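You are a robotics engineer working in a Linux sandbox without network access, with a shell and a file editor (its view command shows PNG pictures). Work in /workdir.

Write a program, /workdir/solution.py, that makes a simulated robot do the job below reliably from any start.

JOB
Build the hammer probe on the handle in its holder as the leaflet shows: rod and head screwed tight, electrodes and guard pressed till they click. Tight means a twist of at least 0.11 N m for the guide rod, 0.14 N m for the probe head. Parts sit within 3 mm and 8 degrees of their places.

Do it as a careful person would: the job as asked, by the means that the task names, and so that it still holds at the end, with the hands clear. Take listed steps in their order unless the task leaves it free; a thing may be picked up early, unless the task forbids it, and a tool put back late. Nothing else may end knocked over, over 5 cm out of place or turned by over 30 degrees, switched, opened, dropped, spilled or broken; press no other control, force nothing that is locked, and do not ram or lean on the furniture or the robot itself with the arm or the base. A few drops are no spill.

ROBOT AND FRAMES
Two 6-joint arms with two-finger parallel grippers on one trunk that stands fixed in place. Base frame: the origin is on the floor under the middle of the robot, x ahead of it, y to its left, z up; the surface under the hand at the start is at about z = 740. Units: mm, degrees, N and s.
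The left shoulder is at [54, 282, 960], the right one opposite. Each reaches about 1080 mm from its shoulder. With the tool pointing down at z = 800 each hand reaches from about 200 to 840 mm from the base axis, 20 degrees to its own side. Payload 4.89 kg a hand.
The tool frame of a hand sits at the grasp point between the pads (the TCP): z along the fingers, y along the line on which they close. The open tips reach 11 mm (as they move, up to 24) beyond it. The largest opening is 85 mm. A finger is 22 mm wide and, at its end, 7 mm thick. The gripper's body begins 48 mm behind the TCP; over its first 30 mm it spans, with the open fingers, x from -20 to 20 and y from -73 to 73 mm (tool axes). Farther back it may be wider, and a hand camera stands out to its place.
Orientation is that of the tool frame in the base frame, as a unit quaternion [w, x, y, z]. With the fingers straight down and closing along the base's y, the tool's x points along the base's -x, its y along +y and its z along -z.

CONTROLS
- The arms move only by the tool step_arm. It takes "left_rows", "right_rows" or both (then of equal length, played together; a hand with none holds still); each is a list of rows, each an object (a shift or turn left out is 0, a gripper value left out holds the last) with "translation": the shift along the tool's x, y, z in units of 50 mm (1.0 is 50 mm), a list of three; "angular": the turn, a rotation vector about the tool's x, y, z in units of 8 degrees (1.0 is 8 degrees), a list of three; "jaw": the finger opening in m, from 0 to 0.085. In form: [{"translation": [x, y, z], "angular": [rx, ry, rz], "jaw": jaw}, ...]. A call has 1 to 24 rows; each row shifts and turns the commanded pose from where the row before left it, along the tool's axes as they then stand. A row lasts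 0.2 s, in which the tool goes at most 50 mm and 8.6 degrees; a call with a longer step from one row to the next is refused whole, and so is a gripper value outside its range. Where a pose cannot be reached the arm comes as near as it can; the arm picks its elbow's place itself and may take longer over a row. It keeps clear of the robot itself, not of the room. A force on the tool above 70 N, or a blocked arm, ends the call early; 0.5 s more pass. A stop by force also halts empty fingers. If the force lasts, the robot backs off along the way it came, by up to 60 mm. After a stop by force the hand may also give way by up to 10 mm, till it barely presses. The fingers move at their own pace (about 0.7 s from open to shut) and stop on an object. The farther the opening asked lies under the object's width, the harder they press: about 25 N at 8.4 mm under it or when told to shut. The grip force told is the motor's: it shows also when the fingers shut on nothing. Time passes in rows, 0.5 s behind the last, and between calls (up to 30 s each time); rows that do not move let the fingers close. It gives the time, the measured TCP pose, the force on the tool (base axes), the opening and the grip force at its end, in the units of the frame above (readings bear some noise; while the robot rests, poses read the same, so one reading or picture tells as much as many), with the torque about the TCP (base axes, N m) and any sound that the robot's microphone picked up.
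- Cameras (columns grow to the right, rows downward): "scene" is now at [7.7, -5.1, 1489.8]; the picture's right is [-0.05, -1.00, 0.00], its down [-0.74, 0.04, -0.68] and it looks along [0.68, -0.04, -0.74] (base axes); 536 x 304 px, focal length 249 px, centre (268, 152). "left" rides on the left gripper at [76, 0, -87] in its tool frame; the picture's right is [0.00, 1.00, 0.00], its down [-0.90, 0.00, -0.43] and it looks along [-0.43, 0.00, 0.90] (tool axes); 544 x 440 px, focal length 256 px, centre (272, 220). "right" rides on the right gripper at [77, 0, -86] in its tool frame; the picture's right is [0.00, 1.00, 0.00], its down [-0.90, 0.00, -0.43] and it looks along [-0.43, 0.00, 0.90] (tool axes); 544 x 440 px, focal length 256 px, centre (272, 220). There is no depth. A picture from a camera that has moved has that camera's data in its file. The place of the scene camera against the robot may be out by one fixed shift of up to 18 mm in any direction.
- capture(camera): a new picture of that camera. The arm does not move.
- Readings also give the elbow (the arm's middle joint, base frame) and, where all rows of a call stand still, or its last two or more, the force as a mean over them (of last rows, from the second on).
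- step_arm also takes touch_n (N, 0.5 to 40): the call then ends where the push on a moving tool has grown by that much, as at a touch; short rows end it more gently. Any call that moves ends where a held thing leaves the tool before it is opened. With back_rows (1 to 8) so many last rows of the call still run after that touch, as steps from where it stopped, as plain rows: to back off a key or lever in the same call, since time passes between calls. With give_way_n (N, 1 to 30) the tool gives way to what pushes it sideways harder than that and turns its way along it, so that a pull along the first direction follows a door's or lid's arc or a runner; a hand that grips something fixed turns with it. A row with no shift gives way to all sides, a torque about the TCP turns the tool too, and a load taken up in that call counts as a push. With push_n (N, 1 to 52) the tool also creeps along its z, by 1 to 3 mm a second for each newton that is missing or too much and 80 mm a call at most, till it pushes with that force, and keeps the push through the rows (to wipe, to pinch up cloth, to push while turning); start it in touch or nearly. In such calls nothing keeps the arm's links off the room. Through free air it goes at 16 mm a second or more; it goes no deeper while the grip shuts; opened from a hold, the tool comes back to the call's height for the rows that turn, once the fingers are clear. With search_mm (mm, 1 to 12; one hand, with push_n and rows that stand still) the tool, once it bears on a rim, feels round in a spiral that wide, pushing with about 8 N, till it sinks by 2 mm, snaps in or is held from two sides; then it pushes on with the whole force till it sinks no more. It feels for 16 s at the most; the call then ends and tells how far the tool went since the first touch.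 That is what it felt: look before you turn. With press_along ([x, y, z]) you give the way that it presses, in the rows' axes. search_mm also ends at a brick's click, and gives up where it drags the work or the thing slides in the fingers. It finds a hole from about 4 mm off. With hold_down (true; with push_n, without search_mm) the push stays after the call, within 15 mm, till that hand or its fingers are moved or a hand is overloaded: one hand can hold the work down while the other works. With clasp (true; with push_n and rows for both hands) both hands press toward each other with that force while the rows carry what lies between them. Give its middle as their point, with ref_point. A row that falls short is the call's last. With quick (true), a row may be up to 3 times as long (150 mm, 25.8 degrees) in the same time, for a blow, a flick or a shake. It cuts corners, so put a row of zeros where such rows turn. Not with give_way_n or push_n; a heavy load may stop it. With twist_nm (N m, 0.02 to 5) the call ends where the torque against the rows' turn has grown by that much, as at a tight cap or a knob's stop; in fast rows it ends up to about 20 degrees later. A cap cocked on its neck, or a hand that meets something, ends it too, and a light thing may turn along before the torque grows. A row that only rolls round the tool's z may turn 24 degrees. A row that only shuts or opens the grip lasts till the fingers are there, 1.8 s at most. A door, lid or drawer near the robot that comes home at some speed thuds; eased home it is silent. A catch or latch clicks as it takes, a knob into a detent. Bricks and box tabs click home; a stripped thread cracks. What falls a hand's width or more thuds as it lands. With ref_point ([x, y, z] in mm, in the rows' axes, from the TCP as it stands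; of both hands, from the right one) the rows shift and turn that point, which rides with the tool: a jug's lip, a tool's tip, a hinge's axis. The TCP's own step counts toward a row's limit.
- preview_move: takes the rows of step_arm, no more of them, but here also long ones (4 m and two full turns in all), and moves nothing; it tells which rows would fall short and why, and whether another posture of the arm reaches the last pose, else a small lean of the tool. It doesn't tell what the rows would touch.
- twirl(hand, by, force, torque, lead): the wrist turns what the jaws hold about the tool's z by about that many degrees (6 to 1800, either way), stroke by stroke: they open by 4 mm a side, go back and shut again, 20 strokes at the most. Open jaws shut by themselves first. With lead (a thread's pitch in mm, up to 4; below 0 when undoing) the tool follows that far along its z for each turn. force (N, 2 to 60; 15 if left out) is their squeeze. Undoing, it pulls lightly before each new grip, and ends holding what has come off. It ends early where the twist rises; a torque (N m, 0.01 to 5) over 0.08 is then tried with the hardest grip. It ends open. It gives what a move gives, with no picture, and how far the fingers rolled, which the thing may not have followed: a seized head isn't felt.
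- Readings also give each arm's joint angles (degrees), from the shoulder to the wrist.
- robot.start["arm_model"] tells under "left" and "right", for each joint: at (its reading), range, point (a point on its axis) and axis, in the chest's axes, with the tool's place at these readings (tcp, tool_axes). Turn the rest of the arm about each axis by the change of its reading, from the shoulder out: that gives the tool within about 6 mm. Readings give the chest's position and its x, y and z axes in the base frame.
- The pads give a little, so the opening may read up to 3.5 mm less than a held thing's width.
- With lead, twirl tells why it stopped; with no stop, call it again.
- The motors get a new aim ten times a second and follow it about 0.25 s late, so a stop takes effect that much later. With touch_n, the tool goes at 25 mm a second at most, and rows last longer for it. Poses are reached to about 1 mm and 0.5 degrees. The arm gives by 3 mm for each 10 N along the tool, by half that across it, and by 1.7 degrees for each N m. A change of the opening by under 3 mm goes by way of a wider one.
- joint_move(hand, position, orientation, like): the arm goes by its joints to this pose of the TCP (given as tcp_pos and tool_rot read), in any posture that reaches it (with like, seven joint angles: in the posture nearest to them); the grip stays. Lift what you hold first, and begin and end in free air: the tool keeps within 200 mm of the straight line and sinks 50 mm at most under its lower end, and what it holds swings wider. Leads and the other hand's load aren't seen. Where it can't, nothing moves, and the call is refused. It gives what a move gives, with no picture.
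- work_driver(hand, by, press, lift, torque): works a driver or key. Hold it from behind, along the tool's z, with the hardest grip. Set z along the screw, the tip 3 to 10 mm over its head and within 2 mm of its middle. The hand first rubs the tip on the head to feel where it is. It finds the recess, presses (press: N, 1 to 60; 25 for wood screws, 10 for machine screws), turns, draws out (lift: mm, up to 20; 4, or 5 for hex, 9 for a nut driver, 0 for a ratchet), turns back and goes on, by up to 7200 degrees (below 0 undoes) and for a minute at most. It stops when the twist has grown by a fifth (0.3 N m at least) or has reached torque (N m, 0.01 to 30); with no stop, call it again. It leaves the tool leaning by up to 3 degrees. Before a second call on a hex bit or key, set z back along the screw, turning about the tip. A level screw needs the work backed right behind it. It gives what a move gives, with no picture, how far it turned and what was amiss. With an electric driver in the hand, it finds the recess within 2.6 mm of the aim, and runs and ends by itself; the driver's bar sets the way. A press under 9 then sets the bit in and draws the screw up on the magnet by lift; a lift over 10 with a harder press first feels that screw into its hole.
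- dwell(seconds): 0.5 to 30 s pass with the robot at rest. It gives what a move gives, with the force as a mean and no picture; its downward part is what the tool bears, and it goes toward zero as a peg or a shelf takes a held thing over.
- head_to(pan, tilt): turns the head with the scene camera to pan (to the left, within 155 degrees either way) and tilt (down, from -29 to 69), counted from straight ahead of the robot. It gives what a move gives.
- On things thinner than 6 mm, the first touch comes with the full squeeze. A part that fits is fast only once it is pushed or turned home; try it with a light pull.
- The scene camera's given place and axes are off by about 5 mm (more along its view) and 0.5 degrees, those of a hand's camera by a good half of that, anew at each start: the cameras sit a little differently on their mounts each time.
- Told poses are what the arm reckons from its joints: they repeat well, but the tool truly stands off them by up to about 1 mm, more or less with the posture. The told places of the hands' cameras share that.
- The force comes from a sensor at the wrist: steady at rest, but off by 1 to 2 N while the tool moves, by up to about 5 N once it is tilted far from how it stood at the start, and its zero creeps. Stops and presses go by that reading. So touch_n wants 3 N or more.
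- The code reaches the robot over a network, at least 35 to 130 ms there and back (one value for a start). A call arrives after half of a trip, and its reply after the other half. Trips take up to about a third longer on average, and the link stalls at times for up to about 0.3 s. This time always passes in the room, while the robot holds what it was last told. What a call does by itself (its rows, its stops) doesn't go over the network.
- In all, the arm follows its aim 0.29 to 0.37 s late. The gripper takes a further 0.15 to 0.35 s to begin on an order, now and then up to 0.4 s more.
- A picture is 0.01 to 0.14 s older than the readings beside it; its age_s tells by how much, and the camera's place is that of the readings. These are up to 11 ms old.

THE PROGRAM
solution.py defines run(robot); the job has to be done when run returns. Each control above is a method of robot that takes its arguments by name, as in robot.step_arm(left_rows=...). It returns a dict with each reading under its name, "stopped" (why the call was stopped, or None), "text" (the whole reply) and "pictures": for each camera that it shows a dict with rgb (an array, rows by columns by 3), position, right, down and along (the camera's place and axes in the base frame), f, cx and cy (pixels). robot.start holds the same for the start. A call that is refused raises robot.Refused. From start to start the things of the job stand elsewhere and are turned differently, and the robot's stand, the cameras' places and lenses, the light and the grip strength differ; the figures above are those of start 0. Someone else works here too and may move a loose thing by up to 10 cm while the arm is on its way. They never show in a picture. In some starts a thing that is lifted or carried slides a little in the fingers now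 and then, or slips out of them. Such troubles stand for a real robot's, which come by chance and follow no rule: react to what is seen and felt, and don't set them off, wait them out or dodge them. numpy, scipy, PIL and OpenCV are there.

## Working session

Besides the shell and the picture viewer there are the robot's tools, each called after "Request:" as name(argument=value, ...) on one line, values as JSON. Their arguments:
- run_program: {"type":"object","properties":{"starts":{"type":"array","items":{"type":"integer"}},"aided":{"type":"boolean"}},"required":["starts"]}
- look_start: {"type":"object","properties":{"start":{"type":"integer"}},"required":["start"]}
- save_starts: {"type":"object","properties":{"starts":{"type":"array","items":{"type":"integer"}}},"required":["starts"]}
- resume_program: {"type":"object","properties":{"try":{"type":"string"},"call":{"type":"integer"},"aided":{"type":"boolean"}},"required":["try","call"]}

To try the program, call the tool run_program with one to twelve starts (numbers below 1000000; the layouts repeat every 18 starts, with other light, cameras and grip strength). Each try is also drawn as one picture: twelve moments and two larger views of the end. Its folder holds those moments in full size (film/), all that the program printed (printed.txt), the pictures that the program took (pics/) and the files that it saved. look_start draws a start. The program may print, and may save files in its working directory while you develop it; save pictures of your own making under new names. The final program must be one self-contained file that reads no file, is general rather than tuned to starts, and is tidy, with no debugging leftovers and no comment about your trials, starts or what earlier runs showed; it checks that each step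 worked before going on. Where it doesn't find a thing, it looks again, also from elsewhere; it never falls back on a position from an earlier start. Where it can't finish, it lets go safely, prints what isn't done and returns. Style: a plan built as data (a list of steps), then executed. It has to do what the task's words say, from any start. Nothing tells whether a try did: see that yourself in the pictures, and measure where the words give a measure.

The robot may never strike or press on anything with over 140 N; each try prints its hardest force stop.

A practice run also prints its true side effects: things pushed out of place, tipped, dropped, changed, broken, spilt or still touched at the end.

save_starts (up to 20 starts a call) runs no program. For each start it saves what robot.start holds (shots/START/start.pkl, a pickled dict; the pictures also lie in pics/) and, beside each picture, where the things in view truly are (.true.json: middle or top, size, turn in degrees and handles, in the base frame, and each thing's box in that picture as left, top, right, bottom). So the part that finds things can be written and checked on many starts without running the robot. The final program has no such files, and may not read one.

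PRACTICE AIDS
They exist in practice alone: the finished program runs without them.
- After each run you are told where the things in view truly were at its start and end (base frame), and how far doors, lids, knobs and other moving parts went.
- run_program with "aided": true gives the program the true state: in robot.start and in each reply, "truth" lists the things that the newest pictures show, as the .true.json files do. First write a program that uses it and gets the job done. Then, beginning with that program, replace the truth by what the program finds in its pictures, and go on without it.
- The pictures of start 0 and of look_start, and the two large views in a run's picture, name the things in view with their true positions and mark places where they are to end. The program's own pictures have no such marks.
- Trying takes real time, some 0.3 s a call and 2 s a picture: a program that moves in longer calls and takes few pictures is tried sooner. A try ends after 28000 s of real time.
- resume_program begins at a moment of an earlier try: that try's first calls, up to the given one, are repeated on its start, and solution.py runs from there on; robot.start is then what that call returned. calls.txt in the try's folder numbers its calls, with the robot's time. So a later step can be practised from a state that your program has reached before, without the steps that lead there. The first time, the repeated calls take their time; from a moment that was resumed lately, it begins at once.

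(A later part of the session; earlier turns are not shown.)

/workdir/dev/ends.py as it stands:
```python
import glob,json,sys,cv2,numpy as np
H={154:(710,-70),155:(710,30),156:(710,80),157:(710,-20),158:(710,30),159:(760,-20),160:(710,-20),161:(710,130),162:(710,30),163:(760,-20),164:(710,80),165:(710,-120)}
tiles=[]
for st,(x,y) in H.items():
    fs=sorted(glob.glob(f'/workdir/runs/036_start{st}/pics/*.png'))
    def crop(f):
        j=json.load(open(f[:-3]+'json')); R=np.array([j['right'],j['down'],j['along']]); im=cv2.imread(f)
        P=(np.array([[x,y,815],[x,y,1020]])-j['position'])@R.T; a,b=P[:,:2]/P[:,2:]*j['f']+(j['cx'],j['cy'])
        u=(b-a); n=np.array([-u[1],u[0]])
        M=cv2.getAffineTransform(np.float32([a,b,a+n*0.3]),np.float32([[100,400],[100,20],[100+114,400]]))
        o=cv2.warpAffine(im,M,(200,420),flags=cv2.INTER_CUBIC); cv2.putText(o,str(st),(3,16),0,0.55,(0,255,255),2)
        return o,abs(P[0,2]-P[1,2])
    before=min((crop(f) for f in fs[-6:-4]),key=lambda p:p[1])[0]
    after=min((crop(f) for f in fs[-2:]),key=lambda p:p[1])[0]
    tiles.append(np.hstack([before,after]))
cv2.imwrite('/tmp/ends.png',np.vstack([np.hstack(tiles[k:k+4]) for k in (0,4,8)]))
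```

Request:
run_program(starts=[166,167,168,169,170,171])

```text
start 166: the program ran to its end; ended at 779 s after 446 calls; force stops 0; side effects: none; picture: runs/038_start166/film.png
truly, at the start (base frame, mm): rubber buffer middle [567.0, -153.0, 755.0], turned -44.0 degrees; rubber buffer middle [792.0, -43.0, 755.0], turned 40.0 degrees; slide weight middle [679.0, 124.0, 780.0], turned 50.0 degrees; guide rod middle [589.0, 143.0, 771.0], turned 0.0 degrees; probe head middle [823.0, 149.0, 763.0], turned 100.0 degrees; electrode middle [779.0, -140.0, 771.0], turned 110.0 degrees; electrode middle [692.0, -167.0, 771.0], turned 46.0 degrees; electrode guard middle [583.0, -46.0, 777.0], turned -36.0 degrees; probe handle middle [710.0, -20.0, 788.0], turned -90.0 degrees; hammer probe parts board middle [680.0, -20.0, 761.0], turned -90.0 degrees; folded teal t-shirt middle [623.0, -458.0, 771.0], turned -89.0 degrees; folded teal t-shirt middle [616.0, -453.0, 750.0], turned -91.0 degrees; red long-sleeved top middle [750.0, 398.0, 768.0], its own corners (two of the hem, then the upper outer ends) [[763.0, 314.0, 744.0], [719.0, 323.0, 741.0], [677.0, 402.0, 755.0], [748.0, 458.0, 755.0]], the middle of its top edge [669.0, 419.0, 753.0], 15% lying open
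truly, at the end (base frame, mm): rubber buffer middle [711.0, -20.0, 920.0], turned -46.0 degrees; rubber buffer middle [710.0, -20.0, 846.0], turned 38.0 degrees; slide weight middle [711.0, -21.0, 883.0], turned 34.0 degrees; guide rod middle [711.0, -20.0, 884.0], turned 70.0 degrees; probe head middle [711.0, -20.0, 954.0], turned -150.0 degrees; electrode middle [721.0, -14.0, 982.0], turned 125.0 degrees; electrode middle [700.0, -27.0, 982.0], turned 91.0 degrees; electrode guard middle [711.0, -20.0, 983.0], turned -35.0 degrees; folded teal t-shirt middle [623.0, -458.0, 771.0], turned -89.0 degrees; folded teal t-shirt middle [616.0, -453.0, 750.0], turned -91.0 degrees; red long-sleeved top middle [750.0, 398.0, 768.0], its own corners (two of the hem, then the upper outer ends) [[763.0, 314.0, 744.0], [719.0, 323.0, 741.0], [677.0, 402.0, 755.0], [748.0, 458.0, 755.0]], the middle of its top edge [669.0, 419.0, 753.0], 15% lying open
Done: screw the guide rod into the handle
Done: slide the first buffer onto the rod
Done: slide the weight onto the rod
Done: slide the second buffer onto the rod
Done: screw the probe head onto the rod
Done: press the first electrode into the head
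Done: press the second electrode into the head
Done: press the guard onto the head

start 167: the program ran to its end; ended at 776 s after 437 calls; force stops 0; side effects: none; picture: runs/038_start167/film.png
truly, at the start (base frame, mm): rubber buffer middle [595.0, 14.0, 755.0], turned 179.0 degrees; rubber buffer middle [575.0, -219.0, 755.0], turned -139.0 degrees; slide weight middle [933.0, 116.0, 771.0], turned 40.0 degrees; guide rod middle [639.0, 143.0, 771.0], turned 0.0 degrees; probe head middle [771.0, -172.0, 763.0], turned 89.0 degrees; electrode middle [657.0, -295.0, 771.0], turned 81.0 degrees; electrode guard middle [627.0, -154.0, 777.0], turned 144.0 degrees; folded teal t-shirt middle [673.0, -458.0, 771.0], turned -89.0 degrees; folded teal t-shirt middle [666.0, -453.0, 750.0], turned -91.0 degrees; yellow t-shirt middle [893.0, -445.0, 769.0], its own corners (two of the hem, then the upper outer ends) [[942.0, -465.0, 742.0], [876.0, -460.0, 741.0], [808.0, -466.0, 741.0], [959.0, -407.0, 741.0]], the middle of its top edge [839.0, -430.0, 762.0], 20% lying open
truly, at the end (base frame, mm): rubber buffer middle [761.0, -20.0, 846.0], turned -177.0 degrees; rubber buffer middle [761.0, -20.0, 920.0], turned -123.0 degrees; slide weight middle [761.0, -20.0, 883.0], turned 58.0 degrees; guide rod middle [761.0, -20.0, 884.0], turned 73.0 degrees; probe head middle [761.0, -20.0, 954.0], turned -30.0 degrees; electrode middle [772.0, -26.0, 982.0], turned 50.0 degrees; electrode middle [750.0, -14.0, 982.0], turned 94.0 degrees; electrode guard middle [761.0, -20.0, 983.0], turned 158.0 degrees; folded teal t-shirt middle [673.0, -458.0, 771.0], turned -89.0 degrees; folded teal t-shirt middle [666.0, -453.0, 750.0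], turned -91.0 degrees; red long-sleeved top middle [800.0, 398.0, 768.0], its own corners (two of the hem, then the upper outer ends) [[813.0, 314.0, 744.0], [769.0, 323.0, 741.0], [727.0, 402.0, 755.0], [798.0, 458.0, 755.0]], the middle of its top edge [719.0, 419.0, 753.0], 15% lying open
Done: screw the guide rod into the handle
Done: slide the first buffer onto the rod
Done: slide the weight onto the rod
Done: slide the second buffer onto the rod
Done: screw the probe head onto the rod
Done: press the first electrode into the head
Done: press the second electrode into the head
Done: press the guard onto the head

start 168: the program ran to its end; ended at 910 s after 504 calls; force stops 0; side effects: none; picture: runs/038_start168/film.png
truly, at the start (base frame, mm): rubber buffer middle [642.0, -18.0, 755.0], turned -163.0 degrees; rubber buffer middle [802.0, 6.0, 755.0], turned -173.0 degrees; slide weight middle [801.0, 265.0, 780.0], turned 150.0 degrees; guide rod middle [589.0, 243.0, 771.0], turned 0.0 degrees; probe head middle [533.0, 1.0, 763.0], turned 83.0 degrees; electrode middle [584.0, 92.0, 771.0], turned 94.0 degrees; electrode middle [810.0, -202.0, 771.0], turned 43.0 degrees; electrode guard middle [630.0, 66.0, 777.0], turned -94.0 degrees; folded teal t-shirt middle [623.0, -358.0, 771.0], turned -89.0 degrees; folded teal t-shirt middle [617.0, -353.0, 750.0], turned -91.0 degrees; probe handle middle [710.0, 80.0, 788.0], turned -90.0 degrees; red long-sleeved top middle [750.0, 498.0, 768.0], its own corners (two of the hem, then the upper outer ends) [[763.0, 414.0, 744.0], [719.0, 423.0, 741.0], [677.0, 502.0, 755.0], [748.0, 558.0, 755.0]], the middle of its top edge [669.0, 519.0, 753.0], 15% lying open; hammer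 probe parts board middle [680.0, 80.0, 761.0], turned -90.0 degrees
truly, at the end (base frame, mm): rubber buffer middle [711.0, 79.0, 920.0], turned -174.0 degrees; slide weight middle [711.0, 80.0, 883.0], turned 118.0 degrees; guide rod middle [710.0, 80.0, 884.0], turned 84.0 degrees; probe head middle [710.0, 80.0, 954.0], turned 27.0 degrees; electrode guard middle [710.0, 80.0, 983.0], turned -98.0 degrees; folded teal t-shirt middle [623.0, -358.0, 771.0], turned -89.0 degrees; folded teal t-shirt middle [617.0, -353.0, 750.0], turned -91.0 degrees; red long-sleeved top middle [750.0, 498.0, 768.0], its own corners (two of the hem, then the upper outer ends) [[763.0, 414.0, 744.0], [719.0, 423.0, 741.0], [677.0, 502.0, 755.0], [748.0, 558.0, 755.0]], the middle of its top edge [669.0, 519.0, 753.0], 15% lying open; yellow t-shirt middle [843.0, -345.0, 769.0], its own corners (two of the hem, then the upper outer ends) [[892.0, -365.0, 742.0], [826.0, -360.0, 741.0], [758.0, -366.0, 741.0], [909.0, -307.0, 741.0]], the middle of its top edge [789.0, -330.0, 762.0], 20% lying open; probe handle middle [710.0, 80.0, 788.0], turned -92.0 degrees
Done: screw the guide rod into the handle
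Done: slide the first buffer onto the rod
Setback (slide the weight onto the rod): the slide weight has moved
Setback (slide the weight onto the rod): the slide weight slipped out of the left hand
Done: slide the weight onto the rod
Done: slide the second buffer onto the rod
Done: screw the probe head onto the rod
Done: press the first electrode into the head
Done: press the second electrode into the head
Done: press the guard onto the head

start 169: the program ran to its end; ended at 732 s after 413 calls; force stops 0; side effects: none; picture: runs/038_start169/film.png
truly, at the start (base frame, mm): rubber buffer middle [857.0, -148.0, 752.0], turned -23.0 degrees; rubber buffer middle [819.0, -291.0, 755.0], turned -60.0 degrees; slide weight middle [530.0, 59.0, 780.0], turned -121.0 degrees; guide rod middle [589.0, 143.0, 771.0], turned 0.0 degrees; probe head middle [841.0, -24.0, 763.0], turned 160.0 degrees; electrode middle [501.0, -110.0, 762.0], turned 78.0 degrees; electrode middle [603.0, -99.0, 771.0], turned 157.0 degrees; electrode guard middle [757.0, -208.0, 777.0], turned 30.0 degrees; folded teal t-shirt middle [623.0, -458.0, 771.0], turned -89.0 degrees; folded teal t-shirt middle [616.0, -453.0, 750.0], turned -91.0 degrees; probe handle middle [710.0, -20.0, 788.0], turned -90.0 degrees; yellow t-shirt middle [843.0, -445.0, 769.0], its own corners (two of the hem, then the upper outer ends) [[892.0, -465.0, 742.0], [826.0, -460.0, 741.0], [758.0, -466.0, 741.0], [909.0, -407.0, 741.0]], the middle of its top edge [789.0, -430.0, 762.0], 20% lying open; hammer probe parts board middle [680.0, -20.0, 761.0], turned -90.0 degrees
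truly, at the end (base frame, mm): rubber buffer middle [709.0, -21.0, 846.0], turned -49.0 degrees; rubber buffer middle [709.0, -21.0, 920.0], turned -45.0 degrees; slide weight middle [709.0, -21.0, 883.0], turned -121.0 degrees; guide rod middle [710.0, -20.0, 884.0], turned 75.0 degrees; probe head middle [710.0, -20.0, 954.0], turned 30.0 degrees; electrode middle [699.0, -27.0, 982.0], turned 146.0 degrees; electrode middle [720.0, -14.0, 982.0], turned 156.0 degrees; electrode guard middle [710.0, -20.0, 983.0], turned 44.0 degrees; folded teal t-shirt middle [623.0, -458.0, 771.0], turned -89.0 degrees; folded teal t-shirt middle [616.0, -453.0, 750.0], turned -91.0 degrees; red long-sleeved top middle [750.0, 398.0, 768.0], its own corners (two of the hem, then the upper outer ends) [[763.0, 314.0, 744.0], [719.0, 323.0, 741.0], [677.0, 402.0, 755.0], [748.0, 458.0, 755.0]], the middle of its top edge [669.0, 419.0, 753.0], 15% lying open
Done: screw the guide rod into the handle
Done: slide the first buffer onto the rod
Done: slide the weight onto the rod
Done: slide the second buffer onto the rod
Done: screw the probe head onto the rod
Done: press the first electrode into the head
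Done: press the second electrode into the head
Done: press the guard onto the head

start 170: the program ran to its end; ended at 776 s after 433 calls; force stops 0; side effects: none; picture: runs/038_start170/film.png
truly, at the start (base frame, mm): rubber buffer middle [708.0, 155.0, 755.0], turned 78.0 degrees; rubber buffer middle [675.0, -352.0, 755.0], turned -41.0 degrees; slide weight middle [822.0, 161.0, 780.0], turned -56.0 degrees; guide rod middle [639.0, 93.0, 771.0], turned 0.0 degrees; probe head middle [542.0, -150.0, 760.0], turned -102.0 degrees; electrode middle [799.0, -160.0, 771.0], turned 123.0 degrees; electrode middle [657.0, -166.0, 771.0], turned 65.0 degrees; electrode guard middle [666.0, -25.0, 777.0], turned 14.0 degrees; probe handle middle [760.0, -70.0, 788.0], turned -90.0 degrees; hammer probe parts board middle [730.0, -70.0, 761.0], turned -90.0 degrees; folded teal t-shirt middle [673.0, -508.0, 771.0], turned -89.0 degrees; folded teal t-shirt middle [666.0, -503.0, 750.0], turned -91.0 degrees; red long-sleeved top middle [800.0, 348.0, 768.0], its own corners (two of the hem, then the upper outer ends) [[813.0, 264.0, 744.0], [769.0, 273.0, 741.0], [727.0, 352.0, 755.0], [798.0, 408.0, 755.0]], the middle of its top edge [719.0, 369.0, 753.0], 15% lying open
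truly, at the end (base frame, mm): rubber buffer middle [759.0, -71.0, 920.0], turned -13.0 degrees; slide weight middle [760.0, -71.0, 883.0], turned -90.0 degrees; guide rod middle [759.0, -71.0, 884.0], turned 72.0 degrees; probe head middle [759.0, -71.0, 954.0], turned 151.0 degrees; electrode middle [770.0, -77.0, 982.0], turned 123.0 degrees; electrode middle [749.0, -64.0, 982.0], turned 66.0 degrees; electrode guard middle [759.0, -71.0, 983.0], turned 14.0 degrees; folded teal t-shirt middle [673.0, -508.0, 771.0], turned -89.0 degrees; folded teal t-shirt middle [666.0, -503.0, 750.0], turned -91.0 degrees; red long-sleeved top middle [800.0, 348.0, 768.0], its own corners (two of the hem, then the upper outer ends) [[813.0, 264.0, 744.0], [769.0, 273.0, 741.0], [727.0, 352.0, 755.0], [798.0, 408.0, 755.0]], the middle of its top edge [719.0, 369.0, 753.0], 15% lying open
Done: screw the guide rod into the handle
Done: slide the first buffer onto the rod
Done: slide the weight onto the rod
Done: slide the second buffer onto the rod
Done: screw the probe head onto the rod
Done: press the first electrode into the head
Done: press the second electrode into the head
Done: press the guard onto the head

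start 171: the program ran to its end; ended at 842 s after 454 calls; force stops 0; side effects: none; picture: runs/038_start171/film.png
truly, at the start (base frame, mm): rubber buffer middle [506.0, 33.0, 753.0], turned -56.0 degrees; rubber buffer middle [525.0, -213.0, 755.0], turned -60.0 degrees; slide weight middle [683.0, 150.0, 780.0], turned -40.0 degrees; guide rod middle [589.0, 93.0, 771.0], turned 0.0 degrees; probe head middle [828.0, -127.0, 763.0], turned -164.0 degrees; electrode middle [825.0, -306.0, 771.0], turned 31.0 degrees; electrode middle [524.0, -150.0, 771.0], turned -130.0 degrees; electrode guard middle [758.0, -357.0, 777.0], turned -107.0 degrees; folded teal t-shirt middle [623.0, -508.0, 771.0], turned -89.0 degrees; probe handle middle [710.0, -70.0, 788.0], turned -90.0 degrees; folded teal t-shirt middle [616.0, -503.0, 750.0], turned -91.0 degrees; hammer probe parts board middle [680.0, -70.0, 761.0], turned -90.0 degrees; yellow t-shirt middle [843.0, -495.0, 769.0], its own corners (two of the hem, then the upper outer ends) [[892.0, -515.0, 742.0], [826.0, -510.0, 741.0], [758.0, -516.0, 741.0], [909.0, -457.0, 741.0]], the middle of its top edge [789.0, -480.0, 762.0], 20% lying open
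truly, at the end (base frame, mm): rubber buffer middle [709.0, -70.0, 846.0], turned 30.0 degrees; rubber buffer middle [709.0, -71.0, 920.0], turned -35.0 degrees; slide weight middle [709.0, -71.0, 883.0], turned -56.0 degrees; guide rod middle [709.0, -71.0, 884.0], turned 72.0 degrees; probe head middle [709.0, -71.0, 954.0], turned -105.0 degrees; electrode middle [706.0, -83.0, 982.0], turned 11.0 degrees; electrode middle [712.0, -59.0, 982.0], turned -130.0 degrees; electrode guard middle [709.0, -71.0, 983.0], turned -77.0 degrees; folded teal t-shirt middle [623.0, -508.0, 771.0], turned -89.0 degrees; folded teal t-shirt middle [616.0, -503.0, 750.0], turned -91.0 degrees; red long-sleeved top middle [750.0, 348.0, 768.0], its own corners (two of the hem, then the upper outer ends) [[763.0, 264.0, 744.0], [719.0, 273.0, 741.0], [677.0, 352.0, 755.0], [748.0, 408.0, 755.0]], the middle of its top edge [669.0, 369.0, 753.0], 15% lying open
Done: screw the guide rod into the handle
Done: slide the first buffer onto the rod
Done: slide the weight onto the rod
Done: slide the second buffer onto the rod
Done: screw the probe head onto the rod
Done: press the first electrode into the head
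Setback (press the second electrode into the head): the electrode slipped out of the right hand
Done: press the second electrode into the head
Done: press the guard onto the head
```

```bash
cd /workdir && cmp solution.py runs/038_start171/solution.py && cmp solution.py runs/035_start142/solution.py && echo same && grep -h -c "Not done" runs/03[568]_*/printed.txt | sort | uniq -c; grep "Setback" runs/03[568]_*/printed.txt | sed 's/runs.03._start//; s/.printed.txt:Setback ([^)]*)//'; sed -i 's/^H=.*/H={166:(710,-20),167:(760,-20),168:(710,80),169:(710,-20),170:(760,-70),171:(710,-70)}/; s/036_start/038_start/; s/tiles\[k:k+4\]) for k in (0,4,8)/tiles[k:k+3]) for k in (0,3)/' dev/ends.py && dev/py dev/ends.py
```

```text
same
     30 0
144: the probe head has moved
147: the buffer slipped out of the left hand
150: the buffer has moved
153: the guard slipped out of the right hand
153: there was no room to get at the guard
153: the guard has shifted in the hand
156: the right arm was stopped: out of reach
156: the electrode slipped out of the left hand
157: the buffer has moved
159: the slide weight is not where it was
159: the electrode does not go on
159: the electrode does not go on
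159: the guard is not fast in its place
160: the electrode is not fast in its place
161: the electrode slipped out of the right hand
165: the buffer has moved
168: the slide weight has moved
168: the slide weight slipped out of the left hand
171: the electrode slipped out of the right hand
```

View /tmp/ends.png

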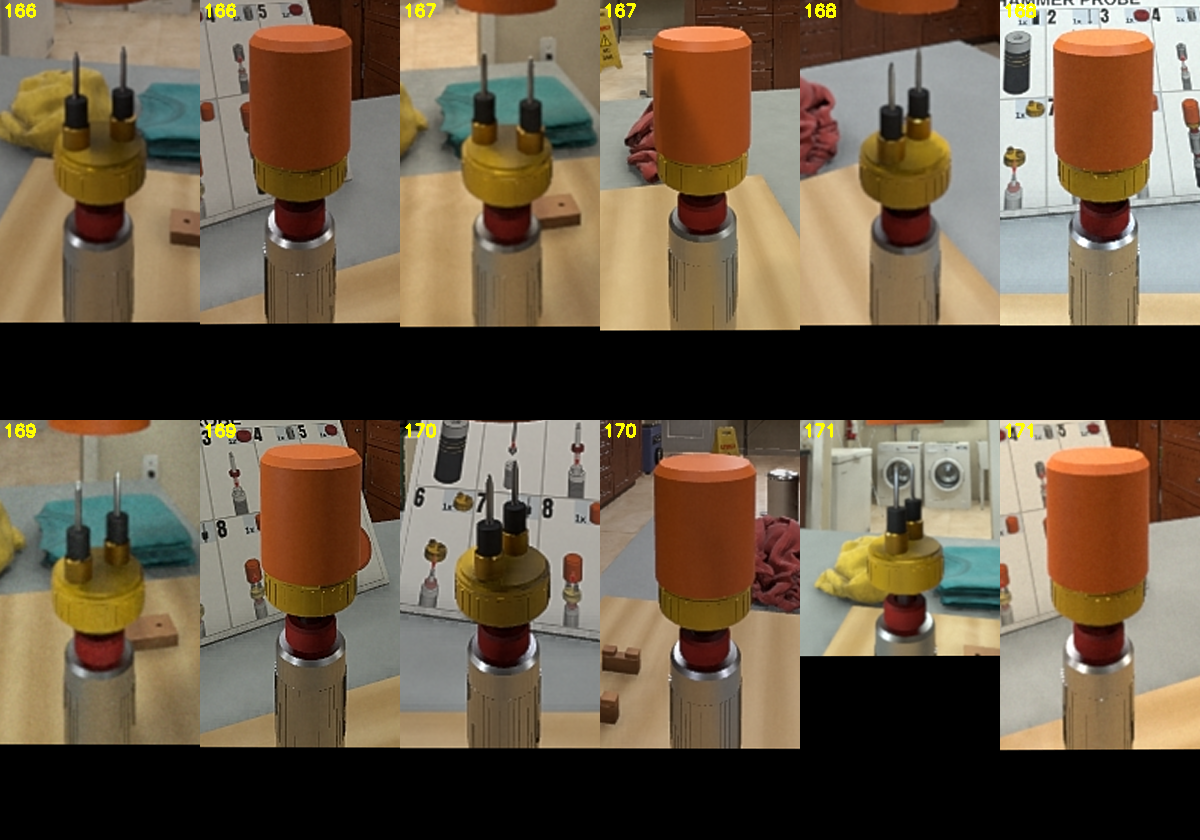

